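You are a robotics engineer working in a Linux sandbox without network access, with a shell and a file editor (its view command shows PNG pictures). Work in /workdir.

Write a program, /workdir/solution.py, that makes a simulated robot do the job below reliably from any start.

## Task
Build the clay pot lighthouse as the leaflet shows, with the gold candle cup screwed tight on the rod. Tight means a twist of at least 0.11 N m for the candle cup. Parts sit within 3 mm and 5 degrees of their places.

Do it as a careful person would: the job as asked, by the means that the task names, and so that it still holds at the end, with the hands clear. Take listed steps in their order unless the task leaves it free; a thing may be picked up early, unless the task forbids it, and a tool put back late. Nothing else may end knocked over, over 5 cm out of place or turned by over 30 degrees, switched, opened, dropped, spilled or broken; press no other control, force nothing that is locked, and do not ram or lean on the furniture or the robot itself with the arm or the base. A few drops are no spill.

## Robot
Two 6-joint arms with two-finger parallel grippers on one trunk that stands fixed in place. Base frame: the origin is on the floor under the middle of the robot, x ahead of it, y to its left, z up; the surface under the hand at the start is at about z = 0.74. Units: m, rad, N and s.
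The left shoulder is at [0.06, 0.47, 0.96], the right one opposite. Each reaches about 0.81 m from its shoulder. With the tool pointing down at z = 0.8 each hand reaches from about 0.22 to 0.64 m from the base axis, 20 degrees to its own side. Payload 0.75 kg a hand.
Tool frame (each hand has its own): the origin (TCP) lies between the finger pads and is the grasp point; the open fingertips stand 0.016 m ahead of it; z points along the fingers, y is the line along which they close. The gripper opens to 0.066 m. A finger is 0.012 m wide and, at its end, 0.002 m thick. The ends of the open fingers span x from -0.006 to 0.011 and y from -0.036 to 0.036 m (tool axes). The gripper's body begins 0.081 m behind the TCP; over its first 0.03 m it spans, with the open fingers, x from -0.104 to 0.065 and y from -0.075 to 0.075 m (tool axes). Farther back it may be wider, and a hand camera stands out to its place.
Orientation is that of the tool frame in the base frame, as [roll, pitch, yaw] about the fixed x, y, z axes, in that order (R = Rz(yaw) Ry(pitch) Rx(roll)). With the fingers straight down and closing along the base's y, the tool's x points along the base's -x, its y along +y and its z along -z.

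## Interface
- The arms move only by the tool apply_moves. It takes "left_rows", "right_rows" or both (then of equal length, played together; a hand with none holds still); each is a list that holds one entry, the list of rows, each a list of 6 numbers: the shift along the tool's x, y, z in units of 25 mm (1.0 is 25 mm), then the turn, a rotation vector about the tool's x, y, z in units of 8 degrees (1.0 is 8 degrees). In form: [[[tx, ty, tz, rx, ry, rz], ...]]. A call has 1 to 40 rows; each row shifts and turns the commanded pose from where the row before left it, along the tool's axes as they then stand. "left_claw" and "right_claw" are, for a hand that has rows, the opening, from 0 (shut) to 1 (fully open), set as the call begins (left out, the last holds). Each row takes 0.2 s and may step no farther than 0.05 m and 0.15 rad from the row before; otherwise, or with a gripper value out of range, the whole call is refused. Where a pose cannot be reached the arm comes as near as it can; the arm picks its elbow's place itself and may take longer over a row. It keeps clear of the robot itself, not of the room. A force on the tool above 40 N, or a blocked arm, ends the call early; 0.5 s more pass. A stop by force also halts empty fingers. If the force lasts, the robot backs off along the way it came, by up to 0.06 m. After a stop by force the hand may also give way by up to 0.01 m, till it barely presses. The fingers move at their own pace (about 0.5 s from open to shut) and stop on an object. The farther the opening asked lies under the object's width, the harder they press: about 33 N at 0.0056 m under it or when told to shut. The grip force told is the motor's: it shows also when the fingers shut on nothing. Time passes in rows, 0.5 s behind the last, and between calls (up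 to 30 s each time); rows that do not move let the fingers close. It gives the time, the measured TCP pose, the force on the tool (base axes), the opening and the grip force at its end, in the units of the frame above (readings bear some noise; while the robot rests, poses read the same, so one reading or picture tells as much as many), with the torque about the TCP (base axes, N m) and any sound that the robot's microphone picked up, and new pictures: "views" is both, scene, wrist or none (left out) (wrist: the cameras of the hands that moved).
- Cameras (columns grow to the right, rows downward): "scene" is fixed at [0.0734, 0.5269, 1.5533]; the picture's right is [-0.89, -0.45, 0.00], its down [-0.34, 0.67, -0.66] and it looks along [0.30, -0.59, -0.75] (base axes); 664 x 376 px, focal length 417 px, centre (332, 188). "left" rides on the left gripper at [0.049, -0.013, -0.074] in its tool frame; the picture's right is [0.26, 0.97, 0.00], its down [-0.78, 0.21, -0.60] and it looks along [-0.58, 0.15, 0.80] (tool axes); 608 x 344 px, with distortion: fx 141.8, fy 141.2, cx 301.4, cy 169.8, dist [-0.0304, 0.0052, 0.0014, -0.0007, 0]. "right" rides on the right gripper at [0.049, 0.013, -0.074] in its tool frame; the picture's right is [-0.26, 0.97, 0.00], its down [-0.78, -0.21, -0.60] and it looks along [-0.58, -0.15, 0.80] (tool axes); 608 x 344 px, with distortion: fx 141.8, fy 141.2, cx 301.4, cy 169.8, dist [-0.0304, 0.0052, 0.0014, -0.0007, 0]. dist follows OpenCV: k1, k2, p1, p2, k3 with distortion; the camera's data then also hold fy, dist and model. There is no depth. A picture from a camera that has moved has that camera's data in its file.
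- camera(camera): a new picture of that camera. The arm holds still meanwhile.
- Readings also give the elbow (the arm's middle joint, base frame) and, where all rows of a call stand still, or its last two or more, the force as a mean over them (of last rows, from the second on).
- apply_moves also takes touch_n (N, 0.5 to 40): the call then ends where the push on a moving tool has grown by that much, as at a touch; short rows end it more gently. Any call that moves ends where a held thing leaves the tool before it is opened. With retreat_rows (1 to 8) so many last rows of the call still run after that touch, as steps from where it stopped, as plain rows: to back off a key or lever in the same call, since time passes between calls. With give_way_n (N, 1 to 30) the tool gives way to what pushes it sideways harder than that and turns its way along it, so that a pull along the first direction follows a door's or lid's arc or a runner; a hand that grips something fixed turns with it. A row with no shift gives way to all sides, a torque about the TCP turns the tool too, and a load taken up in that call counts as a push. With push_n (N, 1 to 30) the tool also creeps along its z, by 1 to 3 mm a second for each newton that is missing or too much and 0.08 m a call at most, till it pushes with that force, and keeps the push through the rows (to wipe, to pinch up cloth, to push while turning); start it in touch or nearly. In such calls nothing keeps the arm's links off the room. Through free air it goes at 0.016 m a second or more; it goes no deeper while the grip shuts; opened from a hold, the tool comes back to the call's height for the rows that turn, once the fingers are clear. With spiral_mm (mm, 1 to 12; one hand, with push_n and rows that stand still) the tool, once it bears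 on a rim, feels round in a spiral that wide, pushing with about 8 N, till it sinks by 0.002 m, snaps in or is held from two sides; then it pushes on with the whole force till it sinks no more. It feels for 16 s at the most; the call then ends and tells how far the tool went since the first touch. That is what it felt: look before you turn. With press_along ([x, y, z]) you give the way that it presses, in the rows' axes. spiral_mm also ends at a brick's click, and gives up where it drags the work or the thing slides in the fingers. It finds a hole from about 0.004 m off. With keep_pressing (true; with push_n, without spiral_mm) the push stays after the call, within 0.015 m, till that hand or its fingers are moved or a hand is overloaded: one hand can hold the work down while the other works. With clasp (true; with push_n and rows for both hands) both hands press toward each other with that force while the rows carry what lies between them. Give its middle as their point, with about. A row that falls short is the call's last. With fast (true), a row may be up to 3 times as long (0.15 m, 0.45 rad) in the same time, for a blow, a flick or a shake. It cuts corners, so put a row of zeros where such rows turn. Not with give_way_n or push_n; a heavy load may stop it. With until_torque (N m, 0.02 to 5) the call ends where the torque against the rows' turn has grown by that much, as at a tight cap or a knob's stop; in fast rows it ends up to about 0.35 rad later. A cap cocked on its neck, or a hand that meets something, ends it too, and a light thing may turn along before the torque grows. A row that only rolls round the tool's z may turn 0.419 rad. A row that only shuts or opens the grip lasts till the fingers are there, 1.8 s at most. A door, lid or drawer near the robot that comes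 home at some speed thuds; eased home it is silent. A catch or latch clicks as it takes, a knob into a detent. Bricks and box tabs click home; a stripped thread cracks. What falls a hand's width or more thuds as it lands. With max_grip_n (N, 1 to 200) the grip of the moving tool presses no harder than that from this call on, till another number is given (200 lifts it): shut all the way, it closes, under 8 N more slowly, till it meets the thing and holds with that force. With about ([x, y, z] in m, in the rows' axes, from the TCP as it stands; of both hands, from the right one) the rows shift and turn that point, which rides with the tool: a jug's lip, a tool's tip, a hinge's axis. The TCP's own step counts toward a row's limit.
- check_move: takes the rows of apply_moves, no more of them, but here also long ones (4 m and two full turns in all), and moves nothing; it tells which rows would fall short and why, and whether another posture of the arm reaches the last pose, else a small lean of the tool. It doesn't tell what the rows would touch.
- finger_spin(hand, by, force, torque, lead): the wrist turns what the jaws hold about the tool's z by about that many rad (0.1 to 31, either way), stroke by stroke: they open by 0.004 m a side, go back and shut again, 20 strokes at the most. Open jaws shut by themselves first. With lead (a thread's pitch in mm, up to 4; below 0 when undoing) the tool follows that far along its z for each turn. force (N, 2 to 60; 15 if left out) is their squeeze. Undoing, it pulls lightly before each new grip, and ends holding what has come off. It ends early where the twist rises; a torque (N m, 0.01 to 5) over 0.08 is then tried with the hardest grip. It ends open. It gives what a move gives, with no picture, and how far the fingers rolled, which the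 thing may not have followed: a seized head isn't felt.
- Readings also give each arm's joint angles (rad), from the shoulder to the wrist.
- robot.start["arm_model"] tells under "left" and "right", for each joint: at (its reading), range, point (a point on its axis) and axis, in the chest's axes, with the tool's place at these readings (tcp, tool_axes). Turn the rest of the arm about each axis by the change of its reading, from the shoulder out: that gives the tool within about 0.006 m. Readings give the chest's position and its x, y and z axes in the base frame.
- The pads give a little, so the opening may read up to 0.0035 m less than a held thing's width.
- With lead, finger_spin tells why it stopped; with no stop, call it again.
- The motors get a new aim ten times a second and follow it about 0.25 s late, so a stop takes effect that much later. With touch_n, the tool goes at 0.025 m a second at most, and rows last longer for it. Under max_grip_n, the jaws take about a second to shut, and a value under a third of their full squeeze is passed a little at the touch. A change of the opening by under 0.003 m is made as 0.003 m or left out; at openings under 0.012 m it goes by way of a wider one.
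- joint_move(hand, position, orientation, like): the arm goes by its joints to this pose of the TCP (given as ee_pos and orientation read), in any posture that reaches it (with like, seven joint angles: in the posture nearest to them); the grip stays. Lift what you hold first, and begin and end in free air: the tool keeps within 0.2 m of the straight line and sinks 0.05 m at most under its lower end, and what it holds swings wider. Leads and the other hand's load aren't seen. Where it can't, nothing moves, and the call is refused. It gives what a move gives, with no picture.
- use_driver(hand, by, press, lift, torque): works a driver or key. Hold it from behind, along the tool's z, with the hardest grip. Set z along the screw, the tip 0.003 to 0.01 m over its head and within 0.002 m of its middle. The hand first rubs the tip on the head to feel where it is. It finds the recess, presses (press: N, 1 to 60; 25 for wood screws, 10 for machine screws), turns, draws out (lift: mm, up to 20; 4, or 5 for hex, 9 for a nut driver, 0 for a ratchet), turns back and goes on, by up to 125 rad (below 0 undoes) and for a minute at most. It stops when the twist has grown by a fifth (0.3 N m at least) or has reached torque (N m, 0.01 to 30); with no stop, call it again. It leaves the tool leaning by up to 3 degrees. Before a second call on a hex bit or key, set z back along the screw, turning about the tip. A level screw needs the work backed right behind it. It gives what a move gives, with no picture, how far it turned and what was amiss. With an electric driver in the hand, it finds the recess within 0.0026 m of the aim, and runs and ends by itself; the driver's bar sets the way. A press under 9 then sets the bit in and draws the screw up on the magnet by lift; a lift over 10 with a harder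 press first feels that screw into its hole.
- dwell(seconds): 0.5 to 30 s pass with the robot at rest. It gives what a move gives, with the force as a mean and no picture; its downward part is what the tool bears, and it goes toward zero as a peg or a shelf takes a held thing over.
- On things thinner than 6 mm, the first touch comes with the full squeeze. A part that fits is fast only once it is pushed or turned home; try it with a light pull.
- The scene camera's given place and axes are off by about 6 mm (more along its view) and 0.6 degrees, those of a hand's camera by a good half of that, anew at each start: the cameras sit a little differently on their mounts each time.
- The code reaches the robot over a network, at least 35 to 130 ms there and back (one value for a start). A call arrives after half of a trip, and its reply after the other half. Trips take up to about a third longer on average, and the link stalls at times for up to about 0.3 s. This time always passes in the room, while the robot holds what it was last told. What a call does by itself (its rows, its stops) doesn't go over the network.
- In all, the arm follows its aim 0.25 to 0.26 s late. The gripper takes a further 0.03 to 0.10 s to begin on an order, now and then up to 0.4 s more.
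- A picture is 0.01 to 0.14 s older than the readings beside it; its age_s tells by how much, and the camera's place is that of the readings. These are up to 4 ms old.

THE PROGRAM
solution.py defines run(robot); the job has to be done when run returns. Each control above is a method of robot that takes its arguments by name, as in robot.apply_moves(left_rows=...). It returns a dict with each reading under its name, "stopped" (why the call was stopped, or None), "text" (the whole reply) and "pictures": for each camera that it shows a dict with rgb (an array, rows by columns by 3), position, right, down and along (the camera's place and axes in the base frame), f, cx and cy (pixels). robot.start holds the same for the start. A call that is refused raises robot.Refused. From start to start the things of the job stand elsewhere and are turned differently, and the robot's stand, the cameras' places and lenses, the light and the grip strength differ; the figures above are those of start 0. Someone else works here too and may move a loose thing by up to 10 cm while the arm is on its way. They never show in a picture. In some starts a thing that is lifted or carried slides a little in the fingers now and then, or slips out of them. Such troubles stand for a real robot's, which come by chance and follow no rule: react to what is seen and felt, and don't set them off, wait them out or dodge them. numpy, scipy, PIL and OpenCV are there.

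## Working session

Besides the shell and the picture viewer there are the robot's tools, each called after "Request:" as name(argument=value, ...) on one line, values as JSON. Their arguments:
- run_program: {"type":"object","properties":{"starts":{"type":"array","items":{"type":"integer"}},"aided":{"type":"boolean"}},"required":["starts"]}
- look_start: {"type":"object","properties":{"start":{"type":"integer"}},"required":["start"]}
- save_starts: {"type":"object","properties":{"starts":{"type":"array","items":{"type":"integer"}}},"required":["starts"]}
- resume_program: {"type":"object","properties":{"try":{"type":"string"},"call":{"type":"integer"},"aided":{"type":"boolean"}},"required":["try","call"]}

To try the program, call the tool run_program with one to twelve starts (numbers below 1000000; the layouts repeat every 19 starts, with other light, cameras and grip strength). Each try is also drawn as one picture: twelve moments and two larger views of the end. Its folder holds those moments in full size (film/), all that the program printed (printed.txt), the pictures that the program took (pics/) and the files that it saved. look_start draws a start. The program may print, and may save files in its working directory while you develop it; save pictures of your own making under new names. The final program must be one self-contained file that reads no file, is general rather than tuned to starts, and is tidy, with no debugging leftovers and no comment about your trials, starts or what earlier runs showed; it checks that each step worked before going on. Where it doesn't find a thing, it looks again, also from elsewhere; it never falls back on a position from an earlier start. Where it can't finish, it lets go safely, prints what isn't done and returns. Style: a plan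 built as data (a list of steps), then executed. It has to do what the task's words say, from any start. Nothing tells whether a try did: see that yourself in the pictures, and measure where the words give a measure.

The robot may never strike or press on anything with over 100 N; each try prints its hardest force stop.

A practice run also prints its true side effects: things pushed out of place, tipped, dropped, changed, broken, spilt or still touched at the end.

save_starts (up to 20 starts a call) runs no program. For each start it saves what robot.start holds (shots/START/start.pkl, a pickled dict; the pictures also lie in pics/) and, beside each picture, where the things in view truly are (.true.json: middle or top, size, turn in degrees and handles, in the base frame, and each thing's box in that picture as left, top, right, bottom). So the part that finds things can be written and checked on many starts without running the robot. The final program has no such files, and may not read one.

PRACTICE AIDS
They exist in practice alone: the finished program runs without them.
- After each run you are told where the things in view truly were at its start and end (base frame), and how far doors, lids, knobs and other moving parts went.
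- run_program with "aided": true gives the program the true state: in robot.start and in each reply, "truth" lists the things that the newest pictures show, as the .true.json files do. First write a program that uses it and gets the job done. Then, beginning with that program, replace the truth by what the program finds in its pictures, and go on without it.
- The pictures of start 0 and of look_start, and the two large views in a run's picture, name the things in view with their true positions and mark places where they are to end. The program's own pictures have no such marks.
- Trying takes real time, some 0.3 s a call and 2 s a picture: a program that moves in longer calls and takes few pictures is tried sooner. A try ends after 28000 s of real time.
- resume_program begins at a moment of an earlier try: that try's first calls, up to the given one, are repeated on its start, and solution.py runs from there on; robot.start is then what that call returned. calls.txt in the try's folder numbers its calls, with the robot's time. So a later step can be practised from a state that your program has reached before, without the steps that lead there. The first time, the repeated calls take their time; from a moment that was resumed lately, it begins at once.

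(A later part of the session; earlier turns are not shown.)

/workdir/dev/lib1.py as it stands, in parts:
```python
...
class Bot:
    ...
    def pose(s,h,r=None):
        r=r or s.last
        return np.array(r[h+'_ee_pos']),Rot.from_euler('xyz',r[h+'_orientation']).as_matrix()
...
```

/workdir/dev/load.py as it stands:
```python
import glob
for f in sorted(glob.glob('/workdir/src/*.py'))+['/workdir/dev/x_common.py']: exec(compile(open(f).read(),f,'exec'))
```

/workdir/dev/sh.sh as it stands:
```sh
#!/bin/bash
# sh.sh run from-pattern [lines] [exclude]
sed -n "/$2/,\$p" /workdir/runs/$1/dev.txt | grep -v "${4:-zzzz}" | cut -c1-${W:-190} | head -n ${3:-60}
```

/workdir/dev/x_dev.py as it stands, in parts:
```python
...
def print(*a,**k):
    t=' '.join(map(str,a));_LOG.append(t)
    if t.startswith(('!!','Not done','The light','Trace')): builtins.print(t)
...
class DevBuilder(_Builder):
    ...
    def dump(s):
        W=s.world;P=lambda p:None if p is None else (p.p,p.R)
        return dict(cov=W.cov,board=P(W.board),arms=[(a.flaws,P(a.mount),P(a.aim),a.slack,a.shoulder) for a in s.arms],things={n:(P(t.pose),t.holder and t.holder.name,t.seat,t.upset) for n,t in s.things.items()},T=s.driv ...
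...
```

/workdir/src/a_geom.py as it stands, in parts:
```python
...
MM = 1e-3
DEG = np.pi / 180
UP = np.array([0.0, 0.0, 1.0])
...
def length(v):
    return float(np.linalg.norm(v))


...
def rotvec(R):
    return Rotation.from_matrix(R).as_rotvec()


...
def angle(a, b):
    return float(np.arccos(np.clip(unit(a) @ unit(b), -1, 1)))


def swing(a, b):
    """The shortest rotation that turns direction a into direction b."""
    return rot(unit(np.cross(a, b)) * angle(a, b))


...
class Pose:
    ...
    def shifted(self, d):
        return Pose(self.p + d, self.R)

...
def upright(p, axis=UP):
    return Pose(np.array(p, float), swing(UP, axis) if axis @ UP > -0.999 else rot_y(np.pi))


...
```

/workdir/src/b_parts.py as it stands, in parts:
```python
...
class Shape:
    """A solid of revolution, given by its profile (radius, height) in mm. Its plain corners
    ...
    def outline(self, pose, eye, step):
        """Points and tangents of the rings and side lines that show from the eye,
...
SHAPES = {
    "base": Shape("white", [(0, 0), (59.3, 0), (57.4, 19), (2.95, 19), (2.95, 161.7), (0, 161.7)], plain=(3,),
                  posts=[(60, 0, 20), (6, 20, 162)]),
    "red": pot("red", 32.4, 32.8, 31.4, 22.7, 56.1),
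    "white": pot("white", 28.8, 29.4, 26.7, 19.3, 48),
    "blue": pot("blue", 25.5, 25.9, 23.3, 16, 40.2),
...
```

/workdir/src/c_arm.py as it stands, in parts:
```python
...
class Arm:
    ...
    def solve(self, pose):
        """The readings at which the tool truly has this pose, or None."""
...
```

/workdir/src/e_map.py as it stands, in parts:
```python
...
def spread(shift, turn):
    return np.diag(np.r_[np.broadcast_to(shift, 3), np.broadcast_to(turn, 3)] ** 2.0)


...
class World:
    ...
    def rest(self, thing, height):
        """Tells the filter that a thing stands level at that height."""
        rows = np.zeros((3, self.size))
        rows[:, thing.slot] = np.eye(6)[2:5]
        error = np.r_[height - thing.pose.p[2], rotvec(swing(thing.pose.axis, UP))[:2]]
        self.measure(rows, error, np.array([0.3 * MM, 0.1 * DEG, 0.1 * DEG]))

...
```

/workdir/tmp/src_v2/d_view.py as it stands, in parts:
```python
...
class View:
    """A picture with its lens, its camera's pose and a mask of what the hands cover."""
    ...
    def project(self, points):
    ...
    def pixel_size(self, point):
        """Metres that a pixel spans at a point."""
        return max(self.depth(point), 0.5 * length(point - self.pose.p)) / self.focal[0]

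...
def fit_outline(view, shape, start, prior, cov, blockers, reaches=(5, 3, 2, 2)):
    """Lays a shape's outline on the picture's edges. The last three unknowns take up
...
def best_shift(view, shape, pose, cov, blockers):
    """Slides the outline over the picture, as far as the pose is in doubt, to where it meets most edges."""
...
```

```bash
cd /workdir; cat dev/see.py; cat dev/replay.py; cat dev/t_fit.py; dev/sh.sh 023_start4 "== 10" 40 | cut -c1-260
```

```text
# see.py run call arm [thing] [zoom] -> tmp/see.png : picture with the outlines as the program had them
exec(open('/workdir/dev/load.py').read())
import sys
run,call,name=sys.argv[1],int(sys.argv[2]),{'l':'left','r':'right'}[sys.argv[3]]
L=pickle.load(open(f'/workdir/runs/{run}/log.pkl','rb'));R=pickle.load(open(f'/workdir/runs/{run}/views.pkl','rb'))
pic=L[call][2]['pictures'][name];rec=[r for r in R if r[0]==call and r[1]==name]
k=int(sys.argv[5]) if len(sys.argv)>5 else 2
v=View(pic,Pose(*rec[0][3]) if rec else None)
im=cv2.resize(v.raw[:,:,::-1].astype('u1'),None,fx=k,fy=k,interpolation=cv2.INTER_CUBIC);raw=im.copy()
if rec:
    P={n:Pose(*p) for n,p in rec[0][4].items()};v.mask=np.unpackbits(rec[0][5]).reshape(v.mask.shape)
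    for n,p in P.items():
        if angle(p.p-v.pose.p,v.pose.axis)>75*DEG: continue
        pts,T,S=visible_outline(v,SHAPES[n],p,[(SHAPES[m],q) for m,q in P.items() if m!=n])
        for q,s in zip((v.project(pts)+.5)*k-.5,S): cv2.circle(im,(int(round(q[0])),int(round(q[1]))),1 if k>2 else 0,(255,0,255) if s else (0,255,0),-1)
    if len(sys.argv)>4 and sys.argv[4]!='-':
        c=v.project(P[sys.argv[4]]([0,0,SHAPES[sys.argv[4]].height/2]))*k;h=250
        x,y=int(np.clip(c[0]-h,0,im.shape[1]-2*h)),int(np.clip(c[1]-h,0,im.shape[0]-2*h));im=np.hstack([raw[y:y+2*h,x:x+2*h],im[y:y+2*h,x:x+2*h]])
cv2.imwrite('/workdir/tmp/see.png',im)
# replay(run, call, hook): runs the run's own solution on its logged replies, stops before the reply to `call` is used; returns namespace, builder
import pickle,os,sys
class Done(BaseException): pass
def replay(run,call):
    L=pickle.load(open(f'/workdir/runs/{run}/log.pkl','rb'));ns={};exec(compile(open(f'/workdir/runs/{run}/solution.py').read(),'sol','exec'),ns)
    class R:
        class Refused(Exception): pass
        start=L[0][2];n=0
        def __getattr__(s,k):
            def f(**kw):
                R.n+=1
                if R.n>=call: raise Done()
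                assert L[R.n][0]==k,(R.n,k,L[R.n][0]);return L[R.n][2]
            return f
    made=[];B=ns['DevBuilder'];init=B.__init__
    def init2(s,r): init(s,r);made.append(s)
    B.__init__=init2;os.makedirs('/tmp/rp',exist_ok=True);os.chdir('/tmp/rp');ns['Spy'].save=lambda s:None
    try: ns['run'](R())
    except Done: pass
    os.chdir('/workdir');b=made[0];b.driver.take(L[call][2])
    return ns,b,L
# fit bias per part over logged views. usage: t_fit.py parts [patch-code]
exec(open('/workdir/dev/load.py').read())
import sys,os
def build(runs):
    out=[]
    for run in runs:
        L=pickle.load(open(f'/workdir/runs/{run}/log.pkl','rb'));R=pickle.load(open(f'/workdir/runs/{run}/views.pkl','rb'));last={}
        for call,name,_,cam,P,mask in R:
            pic=L[call][2]['pictures'][name]
            v=View(pic,Pose(*cam));v.mask=np.unpackbits(mask).reshape(v.mask.shape);PP={n:Pose(*p) for n,p in P.items()}
            want=[]
            for n,p in PP.items():
                mid=p([0,0,SHAPES[n].height/2]);way=mid-v.pose.p
                if angle(way,v.pose.axis)>58*DEG or length(way)>.33: continue
                loc=v.pose.inverse()(mid)
                if any(length(loc-o)<.012 for o in last.get((name,n),[])): continue
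                whole=SHAPES[n].outline(p,v.pose.p,4*v.pixel_size(mid))[2]
                shown=visible_outline(v,SHAPES[n],p,[(SHAPES[m],q) for m,q in PP.items() if m!=n],4)[2]
                if np.count_nonzero(shown)<.4*np.count_nonzero(whole): continue
                last.setdefault((name,n),[]).append(loc);want.append(n)
            if want: out.append((run,call,name,{k:(np.asarray(x,'u1') if k=='rgb' else x) for k,x in pic.items()},cam,P,mask,want))
    return out
if sys.argv[1]=='build':
    S=build(sys.argv[2:]);pickle.dump(S,open('/workdir/tmp/fitset.pkl','wb'));print(len(S));sys.exit()
S=pickle.load(open('/workdir/tmp/fitset.pkl','rb'))
parts=sys.argv[1].split(',')
for patch in sys.argv[2:] or ['']:
  exec(patch);print('--',patch[:100]);res={n:[] for n in parts};rng=np.random.default_rng(0)
  for run,call,name,pic,cam,P,mask,want in S:
    if not set(want)&set(parts): continue
    v=View(pic,Pose(*cam));v.mask=np.unpackbits(mask).reshape(v.mask.shape);PP={n:Pose(*p) for n,p in P.items()}
    for n in want:
        if n not in parts: continue
        p=PP[n];sh=SHAPES[n];bl=[(SHAPES[m],q) for m,q in PP.items() if m!=n and length(q.p-p.p)<.25];way=p([0,0,sh.height/2])-v.pose.p
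        cov=spread(2.5*MM,1*DEG);pr=p.shifted(rng.normal(0,1.5*MM,3))
        s=fit_outline(v,sh,best_shift(v,sh,pr,cov,bl),p,2*cov,bl)
        if s is None: continue
        d=s.pose.p-p.p;u=unit(way);res[n].append((length(way)*1e3,d@u*1e3,length(d-(d@u)*u)*1e3,s.support,s.detail,angle(u,-UP)/DEG,run,call,name))
  for n,r in res.items():
    A=np.array([x[:6] for x in r])
    for lo,hi in((0,130),(130,180),(180,240),(240,330)):
        B=A[(A[:,0]>=lo)&(A[:,0]<hi)]
        if len(B): print('%-7s %3d-%3d n%3d depth %5.1f ±%.1f max %4.1f | lateral %.2f q90 %.2f max %.1f | support %.2f q10 %.2f detail %.2f'%(n,lo,hi,len(B),np.median(B[:,1]),B[:,1].std(),abs(B[:,1]).max(),np.median(B[:,2]),np.quantile(B[:,2],.9),B[:,2].max(),np.median(B[:,3]),np.quantile(B[:,3],.1),np.median(B[:,4])))
  pickle.dump(res,open('/workdir/tmp/fitres.pkl','wb'))
== 10 put the roof on the tube @607 t=813.8
  pick roof right lean 15 turn -90 score 1.75 @607
   look 612 approach r:roo+1.00/1
    trim 3x [4.5 0.8 2.3] -> [-0.5 -0.5 0.7]
   look 617 pick r:roo+1.00/0
    trim 2x [1.1 0.0 1.3] -> [0.8 -0.7 -0.1]
   look 621 pick r:roo+0.89/1
   look 624 check_hold r:roo+0.98/1
      roof vs base est [4.0 -425.2 -0.3] true [4.0 -427.0 -1.0] tilt 0.5/0 inhand [9.8 0.7 46.1] [-14.5 -0.3 -55.4] w 0.0159
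   look 629 watch l:tub+0.88/12 l:sau+0.87/3 l:blu+1.00/3 l:roo-0.71/29 l:whi+0.92/2 l:bas+0.89/7 l:red+1.00/3
      roof vs base est [-1.8 1.3 183.8] true [1.0 1.0 177.0] tilt 0.4/0 inhand [9.8 0.7 46.1] [-14.5 -0.3 -55.4] w 0.0159
   look 630 check_hold r:roo-1.00/189+1.00/2 r:tub+0.97/3 r:sau+0.92/24 r:blu+1.00/7 r:whi+0.94/0 r:bas+0.97/16 r:red+0.92/1 l:tub+0.92/3 l:sau+0.85/0 l:blu+0.98/0 l:roo+0.62/18 l:whi+0.96/1
      roof vs base est [0.5 1.7 177.3] true [1.0 1.0 177.0] tilt 0.6/0 inhand [11.2 0.3 51.2] [-14.8 0.1 -55.4] w 0.0159
   look 633 check_hold r:roo+1.00/0 r:tub+0.91/6 r:sau+0.96/13 r:blu+1.00/1 r:whi+0.97/0 r:bas+0.96/5 r:red+0.92/1 l:tub+0.88/3 l:sau+0.87/1 l:roo+0.82/6 l:blu+0.98/0 l:whi+0.96/0 l:bas+0.89
      roof vs base est [0.4 0.2 160.8] true [1.0 0.0 160.0] tilt 0.5/0 inhand [11.2 0.3 51.0] [-14.8 0.3 -55.4] w 0.0159
   dip True moved [0.2 0.3 -12.1] left -0.9 @637
   look 638 check_hold r:roo+0.92/0 r:tub+0.97/4 r:sau+0.96/10 r:blu+1.00/1 r:whi+0.97/0 r:bas+0.99/3 r:red+0.90/0 l:tub+0.83/2 l:sau+0.87/2 l:roo+0.93/15 l:blu+1.00/0 l:whi+0.92/0 l:bas+0.8
      roof vs base est [0.8 1.2 147.7] true [2.0 0.0 148.0] tilt 1.8/1 inhand [11.1 0.3 51.1] [-15.0 0.7 -55.3] w 0.0159
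   dip True moved [-0.1 1.2 -1.8] left -0.3 @641
   release roof foot 203.6 true [0.955, 0.997] @641
   look 645 check_seat l:tub+0.94/3 l:sau+0.88/2 l:roo+0.98/4 l:blu+1.00/1 l:whi+0.96/1 l:bas+0.85/3 l:red+0.98/1 r:roo-1.00/40-1.00/33 r:tub+1.00/0 r:sau+0.98/13 r:blu+1.00/0 r:whi+0.94/1 r
  seated False roof [-1.8 1.9 2.2] tilt 5.3
!! put the roof on the tube: the roof does not sit at its place @645
Could not put the roof on the tube: the roof does not sit at its place
== 10 put the roof on the tube @649 t=880.6
  seated False roof [-1.8 1.9 2.2] tilt 5.3
  pick roof right lean 15 turn 0 score 1.99 @649
   look 654 approach r:roo-0.99/32-0.99/27 r:tub+0.96/1 r:sau+0.92/3 r:blu+1.00/2 r:whi+0.94/1 r:bas+0.97/1 r:red+0.94/1
!! put the roof on the tube: the roof is not where it was @654
Could not put the roof on the tube: the roof is not where it was
   look 659 recover r:tub-0.58/0 r:can-0.33/0 r:cup- r:sau+0.82/1 r:blu+1.00/0 r:whi+1.00/0 r:bas+0.96/1 r:red+0.89/0
== 0 find the parts @659 t=894.3
  truth red[0.0 -2.0]z20t0 white[0.0 -1.0]z68t0 blue[-1.0 -1.0]z108t0 saucer[1.0 -1.0]z148t0 cup[0.0 0.0]z152t0 candle[0.0 -1.0]z169t0 tube[1.0 0.0]z152t0 | err bas6 red6 whi7 blu6 sau6 cup7
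== 10 put the roof on the tube @719 t=983.6
  seated False roof [24.4 5.4 -199.8] tilt 13.8
!! put the roof on the tube: the roof cannot be moved @719
Could not put the roof on the tube: the roof cannot be moved
== 10 put the roof on the tube @723 t=999.2
  seated False roof [24.4 5.4 -199.8] tilt 13.8
!! put the roof on the tube: the roof cannot be moved @723
```

```bash
cd /workdir; export OMP_NUM_THREADS=1; python3 dev/see.py 023_start4 645 l roof 5; cp tmp/see.png tmp/a.png; python3 dev/see.py 023_start3 272 l cup 3; cp tmp/see.png tmp/b.png;  python3 dev/see.py 023_start3 272 r cup 5; cp tmp/see.png tmp/c.png; python3 -c "
import cv2,numpy as np
cv2.imwrite('tmp/see.png',np.vstack([cv2.imread(f'tmp/{n}.png') for n in 'abc']))"
```

```text
(no output)
```

View /workdir/tmp/see.png

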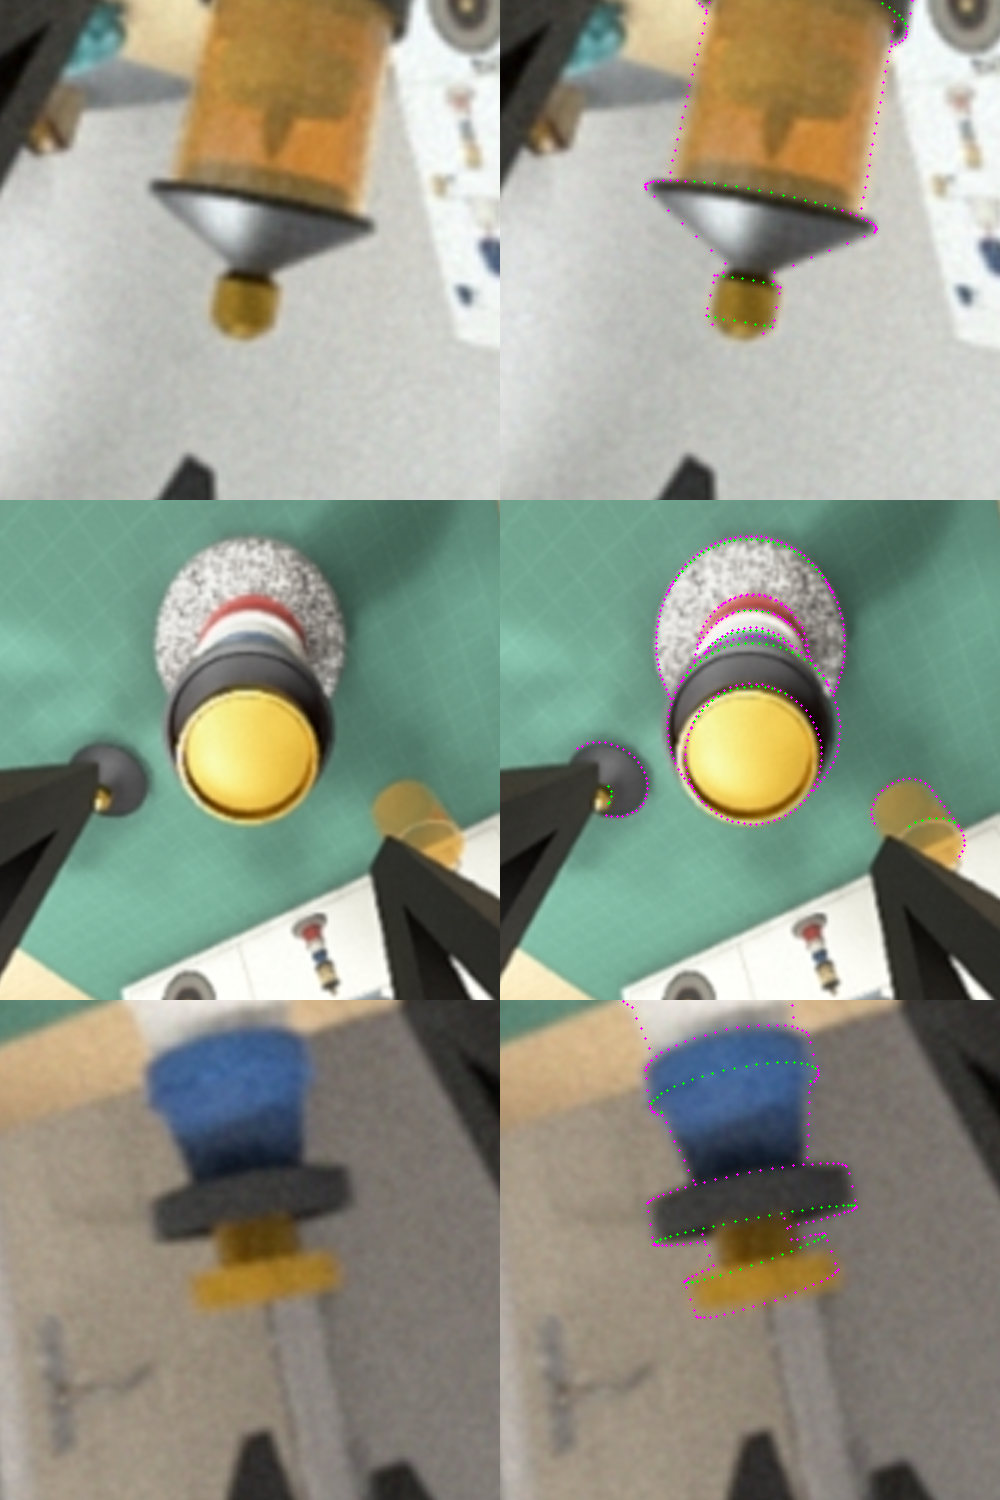

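```bash
cd /workdir; export OMP_NUM_THREADS=1; cat dev/load.py; time python3 dev/t_fit.py build 022_start2 022_start3 022_start4 022_start7 023_start2 023_start3 023_start4 023_start7
cat > dev/t_tilt.py <<'E'
# tilt error per part over logged views of parts at rest. usage: t_tilt.py parts [patch-code]
exec(open('/workdir/dev/load.py').read())
import sys
S=pickle.load(open('/workdir/tmp/fitset.pkl','rb'));parts=sys.argv[1].split(',')
for patch in sys.argv[2:] or ['']:
  exec(patch);print('--',patch[:100]);res={n:[] for n in parts};rng=np.random.default_rng(0)
  for run,call,name,pic,cam,P,mask,want in S:
    if not set(want)&set(parts): continue
    v=View(pic,Pose(*cam));v.mask=np.unpackbits(mask).reshape(v.mask.shape);PP={n:Pose(*p) for n,p in P.items()}
    for n in want:
        p=PP[n]
        if n not in parts or angle(p.axis,UP)>(.4 if p.p[2]<.76 else 1.5)*DEG: continue
        p=upright(p.p);sh=SHAPES[n];bl=[(SHAPES[m],q) for m,q in PP.items() if m!=n and length(q.p-p.p)<.25];way=p([0,0,sh.height/2])-v.pose.p
        cov=spread(2.5*MM,3*DEG);pr=p.shifted(rng.normal(0,.7*MM,3))
        s=fit_outline(v,sh,best_shift(v,sh,pr,cov,bl),p,2*cov,bl)
        if s is None or s.support<.6: continue
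        H=s.info[:5,:5]+np.diag([1e3]*3+[1e-1]*2);C=np.linalg.inv(H);t=(C@s.pull[:5])[3:]+rotvec(swing(UP,s.pose.axis))[:2]
        z=np.sqrt(t@np.linalg.solve(C[3:,3:],t))
        res[n].append((angle(way,-UP)/DEG,length(t)/DEG,np.sqrt(np.linalg.eigvalsh(C[3:,3:])[1])/DEG,z,s.support,s.detail,length(way)*1e3,run,call,name))
  for n,r in res.items():
    A=np.array([x[:7] for x in r])
    for lo,hi in((0,25),(25,60),(60,180)):
        B=A[(A[:,0]>=lo)&(A[:,0]<hi)]
        if len(B): print('%-7s %3d-%3d n%3d tilt %.1f q90 %.1f max %.1f | claimed %.1f | z %.1f q90 %.1f max %.1f| sup %.2f det %.2f'%(n,lo,hi,len(B),np.median(B[:,1]),np.quantile(B[:,1],.9),B[:,1].max(),np.median(B[:,2]),np.median(B[:,3]),np.quantile(B[:,3],.9),B[:,3].max(),np.median(B[:,4]),np.median(B[:,5])))
  pickle.dump(res,open('/workdir/tmp/tiltres.pkl','wb'))
E
time python3 dev/t_tilt.py red,white,blue,saucer,cup,candle,tube,roof
```

```text
import glob
for f in sorted(glob.glob('/workdir/src/*.py'))+['/workdir/dev/x_common.py']: exec(compile(open(f).read(),f,'exec'))
621
-- 
red       0- 25 n 86 tilt 3.7 q90 8.6 max 33.1 | claimed 2.3 | z 1.8 q90 4.6 max 50.9| sup 0.94 det 0.72
red      25- 60 n 62 tilt 0.7 q90 1.5 max 9.3 | claimed 0.7 | z 1.5 q90 3.2 max 29.0| sup 0.96 det 0.76
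red      60-180 n 58 tilt 0.9 q90 1.9 max 2.8 | claimed 0.5 | z 1.7 q90 4.2 max 6.7| sup 1.00 det 0.77
white     0- 25 n 86 tilt 2.9 q90 6.9 max 10.0 | claimed 2.8 | z 2.4 q90 4.8 max 7.4| sup 0.96 det 0.79
white    25- 60 n 65 tilt 1.2 q90 5.4 max 12.4 | claimed 0.6 | z 2.4 q90 10.6 max 44.9| sup 0.94 det 0.71
white    60-180 n 64 tilt 1.0 q90 1.9 max 3.1 | claimed 0.7 | z 1.9 q90 3.9 max 7.3| sup 0.98 det 0.72
blue      0- 25 n 31 tilt 1.9 q90 8.2 max 10.2 | claimed 0.4 | z 4.4 q90 8.5 max 9.1| sup 0.95 det 0.73
blue     25- 60 n 77 tilt 0.6 q90 2.3 max 14.2 | claimed 0.5 | z 1.4 q90 2.9 max 16.3| sup 0.99 det 0.74
blue     60-180 n 62 tilt 1.1 q90 2.4 max 4.5 | claimed 0.8 | z 1.8 q90 3.4 max 6.7| sup 0.98 det 0.66
saucer    0- 25 n 39 tilt 5.5 q90 10.2 max 12.5 | claimed 1.4 | z 4.9 q90 9.6 max 12.3| sup 0.88 det 0.62
saucer   25- 60 n 82 tilt 1.1 q90 5.2 max 10.9 | claimed 0.7 | z 1.8 q90 5.9 max 13.2| sup 0.92 det 0.66
saucer   60-180 n 52 tilt 0.7 q90 1.5 max 2.9 | claimed 0.5 | z 1.5 q90 3.8 max 9.7| sup 0.94 det 0.63
cup       0- 25 n 16 tilt 7.3 q90 11.7 max 16.2 | claimed 1.5 | z 5.0 q90 7.7 max 8.9| sup 0.91 det 0.62
cup      25- 60 n 73 tilt 1.7 q90 7.1 max 15.8 | claimed 0.9 | z 2.6 q90 5.5 max 9.5| sup 0.89 det 0.70
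cup      60-180 n 32 tilt 1.1 q90 2.8 max 7.2 | claimed 0.9 | z 1.7 q90 3.3 max 5.0| sup 0.93 det 0.73
candle    0- 25 n 13 tilt 10.3 q90 16.8 max 17.8 | claimed 2.1 | z 4.2 q90 8.2 max 9.1| sup 1.00 det 0.80
candle   25- 60 n 23 tilt 1.3 q90 2.4 max 5.3 | claimed 1.2 | z 1.4 q90 2.8 max 4.0| sup 0.91 det 0.73
candle   60-180 n 19 tilt 2.5 q90 4.2 max 20.2 | claimed 1.0 | z 2.7 q90 6.5 max 8.5| sup 0.95 det 0.72
tube      0- 25 n 22 tilt 1.0 q90 2.5 max 4.1 | claimed 0.5 | z 2.5 q90 8.0 max 11.7| sup 0.96 det 0.80
tube     25- 60 n118 tilt 1.3 q90 2.2 max 6.0 | claimed 0.6 | z 3.0 q90 5.0 max 8.1| sup 0.97 det 0.73
tube     60-180 n 40 tilt 0.9 q90 2.1 max 2.7 | claimed 0.5 | z 2.0 q90 3.5 max 6.1| sup 0.96 det 0.72
roof      0- 25 n  3 tilt 3.5 q90 11.5 max 13.4 | claimed 8.8 | z 0.5 q90 1.0 max 1.1| sup 0.85 det 0.65
roof     25- 60 n 60 tilt 0.6 q90 3.7 max 18.6 | claimed 0.7 | z 1.1 q90 3.1 max 10.9| sup 0.92 det 0.71
roof     60-180 n 14 tilt 1.6 q90 3.6 max 8.0 | claimed 0.9 | z 2.5 q90 9.2 max 11.1| sup 0.75 det 0.60
real	0m22.416s
user	0m12.970s
sys	0m2.241s

real	0m27.474s
user	0m22.834s
sys	0m0.655s
```

```bash
cd /workdir; export OMP_NUM_THREADS=1; python3 - <<'E'
exec(open('/workdir/dev/load.py').read())
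S=pickle.load(open('/workdir/tmp/fitset.pkl','rb'));out=[]
for run,call,name,pic,cam,P,mask,want in S:
    if 'roof' not in want: continue
    v=View(pic,Pose(*cam));p=Pose(*P['roof']);way=p([0,0,.02])-v.pose.p
    out.append((angle(way,-p.axis)/DEG,length(way),run,call,name,v,p))
out.sort(key=lambda e:-e[0]);ims=[]
pick=[e for e in out if e[0]>60][::2][:8]+sorted([e for e in out if e[0]<60],key=lambda e:e[1])[:8:2]
for a,d,run,call,name,v,p in pick:
    print(run,call,name,round(a),round(d*1e3))
    c=v.project(p([0,0,.018]));h=.04/v.pixel_size(p([0,0,.018]));k=150/h
    M=np.array([[k,0,150-k*c[0]],[0,k,150-k*c[1]]]);im=cv2.warpAffine(v.raw[:,:,::-1].astype('u1'),M,(300,300),flags=cv2.INTER_CUBIC)
    pts,T,Sd=SHAPES['roof'].outline(p,v.pose.p,.003)
    for q in v.project(pts)@M[:,:2].T+M[:,2]: cv2.circle(im,tuple(np.round(q).astype(int)),1,(255,0,255),-1)
    ims.append(im[::-1,::-1])
while len(ims)%4: ims.append(ims[0]*0)
cv2.imwrite('tmp/see.png',np.vstack([np.hstack(ims[i:i+4]) for i in range(0,len(ims),4)]))
E
```

```text
023_start4 629 left 102 191
023_start2 706 left 96 211
023_start2 709 left 92 209
023_start4 638 left 89 189
023_start3 48 left 75 326
022_start3 88 left 67 323
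023_start7 160 left 66 322
023_start7 138 left 61 295
023_start4 621 right 40 113
023_start4 617 right 33 131
022_start3 43 right 37 154
023_start2 732 right 26 163
```

View /workdir/tmp/see.png

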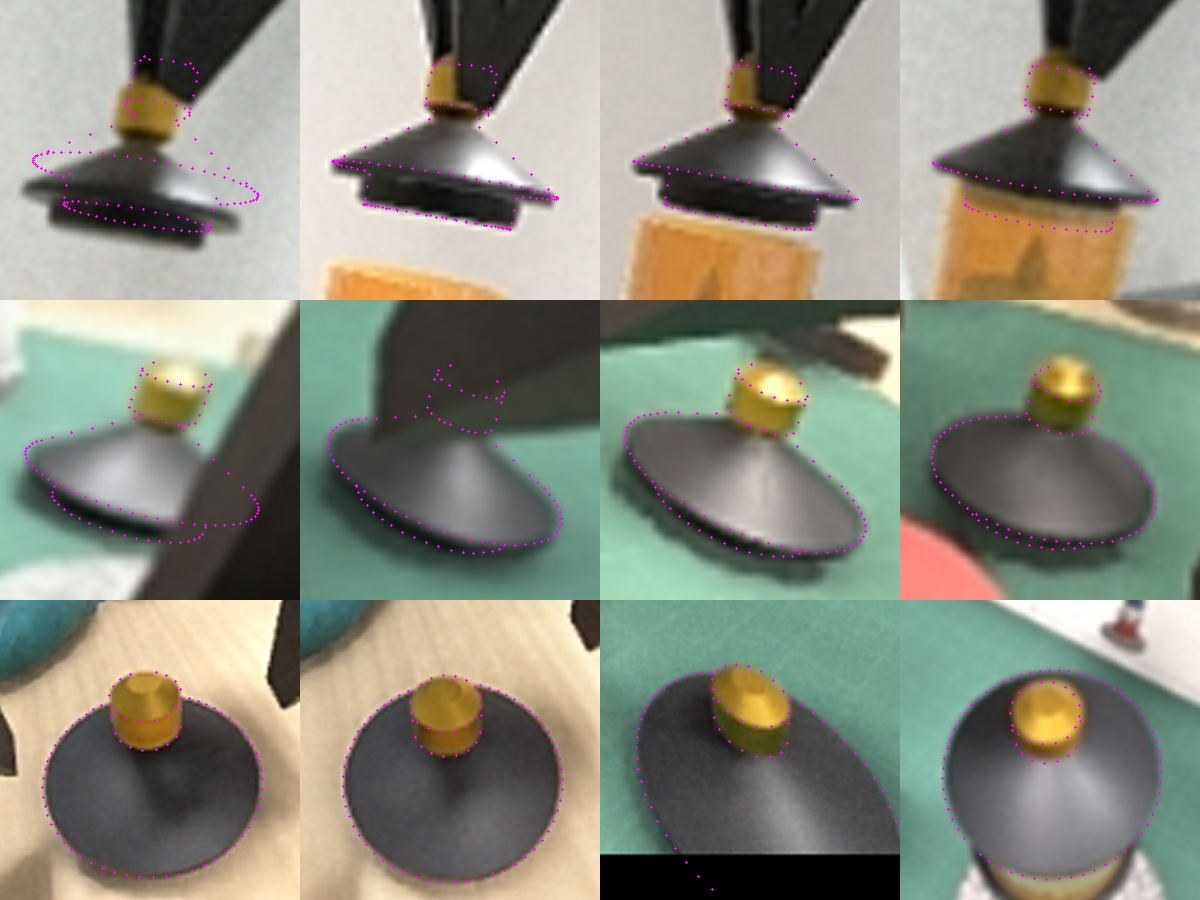

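```bash
cd /workdir; export OMP_NUM_THREADS=1; cat > dev/prof1.py <<'E'
# refines a profile by the residual edge offsets: least squares over all views, with each view's pose free
exec(open('/workdir/dev/load.py').read())
S=pickle.load(open('/workdir/tmp/fitset.pkl','rb'))
def views_of(n,most=70):
    V=[]
    for run,call,name,pic,cam,P,mask,want in S:
        if n not in want: continue
        v=View(pic,Pose(*cam));v.mask=np.unpackbits(mask).reshape(v.mask.shape);PP={m:Pose(*p) for m,p in P.items()};p=PP[n]
        if length(p.p-v.pose.p)>.27: continue
        V.append((v,p,[(SHAPES[m],q) for m,q in PP.items() if m!=n and length(q.p-p.p)<.2]))
    return V[::max(1,len(V)//most)]
def score(sh,V):
    o=[]
    for v,p,bl in V:
        s=fit_outline(v,sh,p,p,spread(2.5*MM,1*DEG),bl,(3,2,2))
        if s: o.append((s.detail,s.support,angle(p.p-v.pose.p,-UP)/DEG))
    o=np.array(o);side=o[:,2]>60
    return o[:,0].mean()+o[side,0].mean(),o[:,1].mean(),o[side,1].mean(),len(o),side.sum()
def tune(n,make,x,steps=(.4,.2)):
    V=views_of(n);best=score(make(*x),V);print(x,best)
    for st in steps:
        for i in range(len(x)):
            for sg in (1,-1):
                moved=False
                while True:
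                    y=list(x);y[i]=round(y[i]+sg*st,2);s=score(make(*y),V)
                    if s[0]>best[0]+.001: x,best,moved=y,s,True
                    else: break
                if moved: break
        print(x,best,flush=True)
E
python3 - <<'E'
exec(open('/workdir/dev/prof1.py').read())
V=views_of('roof');print(score(SHAPES['roof'],V))
def make(rp,b0,b1,rb,rn,zn,rk,k0,k1,rt,plain=(2,5,8)):
    return Shape('dark',[(0,0),(rp,0),(rp,b0),(rb,b0),(rb,b1),(rn,zn),(rk,k0),(rk,k1),(rt,42),(0,42)],plain=plain)
tune('roof',make,[20.3,8,9.8,30,4.2,26.2,8.5,28.2,38.2,4.5])
E
```

```text
(np.float64(1.210624556098074), np.float64(0.9062768868118318), np.float64(0.721676993961566), 34, np.int64(7))
[20.3, 8, 9.8, 30, 4.2, 26.2, 8.5, 28.2, 38.2, 4.5] (np.float64(1.1034454838543926), np.float64(0.9262634210588907), np.float64(0.8331767780140293), 34, np.int64(7))
[20.7, 10.0, 10.2, 30.4, 4.2, 25.8, 8.5, 28.2, 38.2, 4.5] (np.float64(1.262370567823222), np.float64(0.9075863125072905), np.float64(0.7719055332518866), 34, np.int64(7))
[20.7, 10.0, 10.2, 30.2, 4.4, 25.8, 8.3, 28.2, 38.2, 4.5] (np.float64(1.269476807989082), np.float64(0.9070738074070829), np.float64(0.7719851117764435), 34, np.int64(7))
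```

```bash
cd /workdir; export OMP_NUM_THREADS=1; P='SHAPES["roof"]=Shape("dark",[(0,0),(20.5,0),(20.5,8),(30.1,8),(30.1,9.8),(4.3,26),(8.4,28.2),(8.4,38.2),(4.5,42),(0,42)],plain=(2,5,8))'; Q='SHAPES["roof"]=Shape("dark",[(0,0),(20.5,0),(20.5,8.3),(30.1,8.3),(30.1,9.7),(4.3,26),(8.4,28.2),(8.4,38.2),(4.5,42),(0,42)],plain=(2,5,8))'; python3 dev/t_tilt.py roof "" "$P" "$Q"; python3 dev/t_fit.py roof "" "$P" "$Q"
```

```text
-- 
roof      0- 25 n  3 tilt 6.6 q90 17.1 max 19.7 | claimed 9.1 | z 0.8 q90 1.5 max 1.7| sup 0.85 det 0.64
roof     25- 60 n 60 tilt 0.6 q90 3.4 max 18.5 | claimed 0.7 | z 1.1 q90 2.4 max 10.1| sup 0.92 det 0.71
roof     60-180 n 14 tilt 1.9 q90 7.1 max 15.7 | claimed 0.9 | z 3.6 q90 11.5 max 15.4| sup 0.76 det 0.62
-- SHAPES["roof"]=Shape("dark",[(0,0),(20.5,0),(20.5,8),(30.1,8),(30.1,9.8),(4.3,26),(8.4,28.2),(8.4,38
roof      0- 25 n  3 tilt 3.0 q90 11.6 max 13.8 | claimed 5.5 | z 0.7 q90 1.9 max 2.2| sup 0.82 det 0.63
roof     25- 60 n 60 tilt 0.7 q90 8.6 max 24.3 | claimed 0.7 | z 1.4 q90 6.1 max 13.3| sup 0.91 det 0.64
roof     60-180 n 14 tilt 2.6 q90 14.6 max 16.5 | claimed 0.8 | z 6.8 q90 14.2 max 15.3| sup 0.93 det 0.57
-- SHAPES["roof"]=Shape("dark",[(0,0),(20.5,0),(20.5,8.3),(30.1,8.3),(30.1,9.7),(4.3,26),(8.4,28.2),(8.
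roof      0- 25 n  3 tilt 3.7 q90 17.4 max 20.8 | claimed 5.9 | z 0.9 q90 2.5 max 3.0| sup 0.85 det 0.62
roof     25- 60 n 60 tilt 0.8 q90 9.7 max 22.9 | claimed 0.7 | z 1.5 q90 5.5 max 14.0| sup 0.92 det 0.65
roof     60-180 n 14 tilt 2.8 q90 14.5 max 16.5 | claimed 0.8 | z 8.2 q90 14.2 max 15.3| sup 0.94 det 0.58
-- 
roof      0-130 n  2 depth  -0.1 ±0.3 max  0.4 | lateral 0.06 q90 0.07 max 0.1 | support 0.95 q10 0.91 detail 0.67
roof    130-180 n 13 depth  -0.1 ±0.8 max  2.7 | lateral 0.07 q90 0.73 max 2.7 | support 0.97 q10 0.90 detail 0.73
roof    180-240 n 16 depth  -0.4 ±1.8 max  5.7 | lateral 0.15 q90 1.18 max 6.9 | support 0.92 q10 0.75 detail 0.71
roof    240-330 n 49 depth  -1.0 ±2.4 max  8.6 | lateral 0.67 q90 2.32 max 5.6 | support 0.89 q10 0.75 detail 0.67
-- SHAPES["roof"]=Shape("dark",[(0,0),(20.5,0),(20.5,8),(30.1,8),(30.1,9.8),(4.3,26),(8.4,28.2),(8.4,38
roof      0-130 n  2 depth  -0.2 ±0.4 max  0.6 | lateral 0.29 q90 0.33 max 0.3 | support 0.97 q10 0.94 detail 0.73
roof    130-180 n 13 depth  -0.3 ±0.7 max  1.7 | lateral 0.18 q90 0.73 max 2.8 | support 0.98 q10 0.91 detail 0.75
roof    180-240 n 16 depth  -0.2 ±1.4 max  2.9 | lateral 0.41 q90 0.80 max 6.9 | support 0.91 q10 0.83 detail 0.57
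roof    240-330 n 49 depth  -1.1 ±3.6 max 12.4 | lateral 1.04 q90 3.38 max 8.4 | support 0.88 q10 0.77 detail 0.61
-- SHAPES["roof"]=Shape("dark",[(0,0),(20.5,0),(20.5,8.3),(30.1,8.3),(30.1,9.7),(4.3,26),(8.4,28.2),(8.
roof      0-130 n  2 depth  -0.4 ±0.3 max  0.7 | lateral 0.30 q90 0.34 max 0.3 | support 0.97 q10 0.94 detail 0.73
roof    130-180 n 13 depth  -0.3 ±0.8 max  1.8 | lateral 0.18 q90 0.75 max 2.8 | support 0.98 q10 0.89 detail 0.74
roof    180-240 n 16 depth  -0.7 ±2.0 max  6.2 | lateral 0.39 q90 0.83 max 6.8 | support 0.92 q10 0.84 detail 0.59
roof    240-330 n 49 depth  -0.9 ±3.6 max 12.5 | lateral 1.01 q90 3.76 max 8.2 | support 0.87 q10 0.74 detail 0.61
```

```bash
cd /workdir; W=230 dev/sh.sh 023_start2 "== 10" 70 "pick \|trim"; W=230 dev/sh.sh 023_start7 "turn end @576" 4
```

```text
== 10 put the roof on the tube @681 t=968.2
   look 686 approach r:roo+1.00/1
   look 698 check_hold r:roo+1.00/0
      roof vs base est [1.4 -306.3 1.1] true [1.0 -306.0 1.0] tilt 1.3/1 inhand [4.6 0.2 45.5] [-6.0 0.2 -57.0] w 0.0158
   look 703 watch l:tub+0.90/4 l:sau+0.92/1 l:blu+1.00/1 l:whi+0.91/2 l:roo+0.65/3 l:bas+0.94/0 l:red+1.00/1
      roof vs base est [-2.2 1.8 183.9] true [-2.0 0.0 184.0] tilt 1.1/1 inhand [4.5 0.2 45.4] [-5.5 -0.3 -57.0] w 0.0158
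   look 704 check_hold r:roo+1.00/1 r:tub+0.88/11 r:sau+0.90/25 r:blu+1.00/2 r:whi+0.97/4 r:bas+0.96/2 r:red+0.87/0 l:tub+0.92/2 l:sau+0.94/0 l:blu+1.00/0 l:whi+0.93/0 l:roo+0.68/1 l:bas+0.94/2 l:red+0.94/0
      roof vs base est [-1.8 1.4 183.8] true [-2.0 0.0 184.0] tilt 1.2/1 inhand [4.6 0.3 45.1] [-5.4 -0.5 -57.0] w 0.0158
   look 706 check_hold r:roo+0.97/0 r:tub+0.89/15 r:sau+0.80/24 r:blu+1.00/1 r:whi+0.94/1 r:bas+0.97/1 r:red+0.89/0 l:tub+0.88/1 l:sau+0.96/1 l:blu+1.00/0 l:roo+0.70/2 l:whi+0.98/0 l:bas+0.93/0 l:red+1.00/0
      roof vs base est [-1.1 -1.5 170.5] true [-1.0 -3.0 170.0] tilt 0.6/1 inhand [4.7 0.3 45.1] [-5.5 -0.4 -57.0] w 0.0158
   look 709 check_hold r:roo+0.92/1 r:tub+0.94/8 r:sau+0.88/15 r:blu+1.00/2 r:whi+0.94/0 r:bas+0.98/0 r:red+0.89/0 l:tub+0.87/2 l:sau+0.91/3 l:blu+1.00/0 l:roo+0.80/2 l:whi+0.96/0 l:bas+0.91/0 l:red+1.00/0
      roof vs base est [-0.8 -0.9 157.6] true [-1.0 -2.0 157.0] tilt 0.6/1 inhand [4.7 0.3 45.1] [-5.6 -0.3 -57.0] w 0.0158
   look 715 check_hold r:roo+0.95/1 r:tub+0.91/7 r:sau+0.88/13 r:blu+1.00/0 r:whi+0.94/0 r:bas+0.98/0 r:red+0.92/0 l:tub+0.72/1 l:sau+0.94/2 l:roo+0.83/1 l:blu+1.00/0 l:whi+0.98/0 l:bas+0.87/1 l:red+1.00/0
      roof vs base est [-0.4 0.1 157.1] true [0.0 -1.0 156.0] tilt 0.1/0 inhand [4.8 0.3 45.0] [-5.6 -0.1 -57.0] w 0.0158
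   look 718 check_hold r:roo+0.96/0 r:tub+0.91/6 r:sau+0.80/11 r:blu+1.00/0 r:whi+0.94/0 r:bas+0.96/0 r:red+0.92/0 l:tub+0.93/1 l:sau+0.94/3 l:blu+1.00/0 l:roo+0.78/0 l:whi+0.98/0 l:bas+0.88/1 l:red+1.00/0
      roof vs base est [0.2 0.2 160.2] true [0.0 -1.0 160.0] tilt 0.4/0 inhand [4.8 0.2 45.0] [-5.7 -0.0 -57.0] w 0.0158
   dip True moved [-2.6 -0.7 -14.0] left -2.9 @722
   look 723 check_hold r:roo+0.94/2 r:tub+0.93/7 r:sau+0.82/10 r:blu+1.00/1 r:whi+1.00/1 r:bas+0.96/1 r:red+0.92/0 l:tub+0.85/5 l:sau+0.96/13 l:roo+0.89/10 l:blu+1.00/1 l:whi+0.98/0 l:bas+0.88/0 l:red+1.00/0
      roof vs base est [-1.3 0.3 146.1] true [-2.0 -1.0 146.0] tilt 1.9/0 inhand [4.6 0.2 45.2] [-6.1 0.0 -57.0] w 0.0158
   dip False moved [0.2 0.6 -1.5] left 0.8 @728
   release roof foot 204.7 true [0.955, 0.997] @728
   look 732 check_seat l:tub+0.92/2 l:sau+0.96/1 l:roo+1.00/5 l:blu+1.00/1 l:whi+0.98/0 l:bas+0.95/0 l:red+1.00/0 r:roo-0.97/34+0.97/24 r:tub+0.90/2 r:sau-0.73/37 r:blu+0.82/24 r:whi+0.97/2 r:bas+0.92/3 r:red+0.91/0
  seated False roof [-2.6 1.7 1.6] tilt 2.2
!! put the roof on the tube: the roof does not sit at its place @732
Could not put the roof on the tube: the roof does not sit at its place
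== 10 put the roof on the tube @736 t=1046.7
  seated False roof [-2.6 1.7 1.6] tilt 2.2
   look 741 approach r:roo+0.98/4 r:tub+0.65/1 r:sau+0.91/14 r:blu+1.00/1 r:whi+0.94/0 r:bas+1.00/3 r:red+0.89/0
   look 750 check_hold r:roo+0.98/1 r:can+1.00/3 r:tub+0.94/20 r:sau-0.89/38 r:blu-0.95/16 r:whi-0.94/27 r:bas-0.98/40+0.98/1 r:red+0.95/1
      roof vs base est [-1.4 2.9 183.9] true [-1.0 -1.0 185.0] tilt 1.5/1 inhand [10.5 0.0 45.3] [-14.0 0.3 -55.6] w 0.0158
   look 755 watch l:tub+0.94/7 l:sau+0.92/1 l:blu+0.98/1 l:whi+0.98/2 l:roo+0.68/6 l:bas+0.95/2 l:red+1.00/1
      roof vs base est [1.2 -2.1 184.5] true [2.0 -5.0 184.0] tilt 0.3/0 inhand [10.9 0.2 44.5] [-14.4 0.2 -55.5] w 0.0158
   look 756 check_hold r:roo+0.96/0 r:can+0.77/2 r:tub-0.90/56 r:sau+0.88/3 r:blu+1.00/1 r:whi+0.97/0 r:bas+1.00/0 r:red+0.89/0 l:tub+0.91/2 l:sau+1.00/0 l:blu+1.00/0 l:whi+0.98/1 l:roo+0.67/2 l:bas+0.92/0 l:red+1.00/1
      roof vs base est [1.4 -2.6 184.5] true [2.0 -5.0 184.0] tilt 0.3/0 inhand [11.0 0.2 44.3] [-14.4 0.2 -55.5] w 0.0158
   look 758 check_hold r:roo+1.00/0 r:tub-0.98/28 r:sau+0.91/2 r:blu+1.00/1 r:whi+0.97/0 r:bas+1.00/0 r:red+0.90/1 l:tub+0.94/1 l:sau+0.98/1 l:blu+0.96/0 l:roo+0.69/7 l:whi+0.96/2 l:bas+0.95/1 l:red+1.00/0
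      roof vs base est [-1.9 -1.3 171.4] true [-2.0 -4.0 171.0] tilt 0.7/0 inhand [11.0 0.2 44.4] [-14.7 0.0 -55.4] w 0.0158
   look 761 check_hold r:roo+0.99/1 r:tub-0.93/27 r:sau+0.94/2 r:blu+1.00/0 r:whi+0.94/1 r:bas+0.98/0 r:red+0.90/1 l:tub+0.91/1 l:sau+0.92/1 l:blu+0.96/0 l:roo+0.82/1 l:whi+0.98/0 l:bas+0.96/1 l:red+1.00/0
      roof vs base est [-1.5 -2.6 158.4] true [-1.0 -5.0 158.0] tilt 0.1/0 inhand [11.0 0.2 44.4] [-14.4 -0.0 -55.5] w 0.0158
   look 763 check_hold r:roo+0.96/0 r:tub-0.89/35 r:sau+0.92/2 r:blu+1.00/0 r:whi+0.92/1 r:bas+0.98/1 r:red+0.92/1 l:tub+0.93/1 l:sau+0.94/1 l:blu+1.00/0 l:roo+0.80/0 l:whi+1.00/0 l:bas+0.84/1 l:red+0.98/1
      roof vs base est [-0.7 -0.6 159.0] true [-1.0 -3.0 158.0] tilt 0.7/1 inhand [10.9 0.2 44.4] [-14.4 -0.0 -55.5] w 0.0158
   dip True moved [0.9 0.9 -10.5] left -0.3 @766
   look 767 check_hold r:roo+0.98/0 r:tub-0.95/32 r:sau+0.94/2 r:blu+1.00/0 r:whi+0.93/1 r:bas+0.99/0 r:red+0.90/1 l:tub+0.90/2 l:sau+0.92/0 l:roo+0.62/5 l:blu+0.96/0 l:whi+0.88/0 l:bas+0.93/1 l:red+0.98/1
      roof vs base est [0.4 0.4 148.1] true [0.0 -2.0 148.0] tilt 0.5/0 inhand [11.0 0.2 44.5] [-14.7 -0.1 -55.4] w 0.0158
   dip False moved [0.8 0.6 -1.4] left 0.8 @771
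   release roof foot 205.1 true [0.955, 0.997] @771
   look 775 check_seat l:tub+0.97/1 l:sau+0.96/1 l:roo+1.00/3 l:blu+0.96/0 l:whi+0.98/1 l:bas+0.93/1 l:red+1.00/1 r:roo-0.93/31+0.92/25 r:tub+0.88/10 r:sau+0.92/1 r:blu+1.00/0 r:whi+0.94/0 r:bas+0.99/4 r:red+0.89/2
  seated True roof [-0.6 0.9 1.2] tilt 1.6
  truth red[0.0 -1.0]z20t0 white[0.0 0.0]z68t0 blue[0.0 0.0]z108t0 saucer[0.0 0.0]z148t0 cup[0.0 0.0]z152t0 candle[1.0 0.0]z169t0 tube[0.0 -1.0]z152t0 roof[0.0 -2.0]z206t0 | err bas4 red4 whi4 blu3 sau3 cup4 can5 tub5 roo2
== 11 draw the hands back @775 t=1102.6
  truth red[0.0 -1.0]z20t0 white[0.0 0.0]z68t0 blue[0.0 0.0]z108t0 saucer[0.0 0.0]z148t0 cup[0.0 0.0]z152t0 candle[1.0 0.0]z169t0 tube[0.0 -1.0]z152t0 roof[0.0 -2.0]z206t0 | err bas4 red4 whi4 blu3 sau3 cup4 can5 tub5 roo2
The lighthouse is built.
    turn end @576 q6 -1.16 M -0.04 w 0.0661 tip [0.3 1.5 165.0] tilt 0.7 est 151.6 | rel 192.0 0.901 base 136.0 [0.39, 0.074] 0
   look 578 check_seat l:cup+0.96/11 l:sau+0.90/1 l:whi+0.94/0 l:bas+1.00/0 l:red+0.97/0 r:whi+1.00/0 r:bas+0.98/1 r:blu+0.92/0 r:red+1.00/0 r:sau+0.96/0 r:cup-0.69/69-0.96/36
  seated False cup [1.7 2.0 -4.1] tilt 8.8
!! screw the cup tight: the cup does not sit at its place @578
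```

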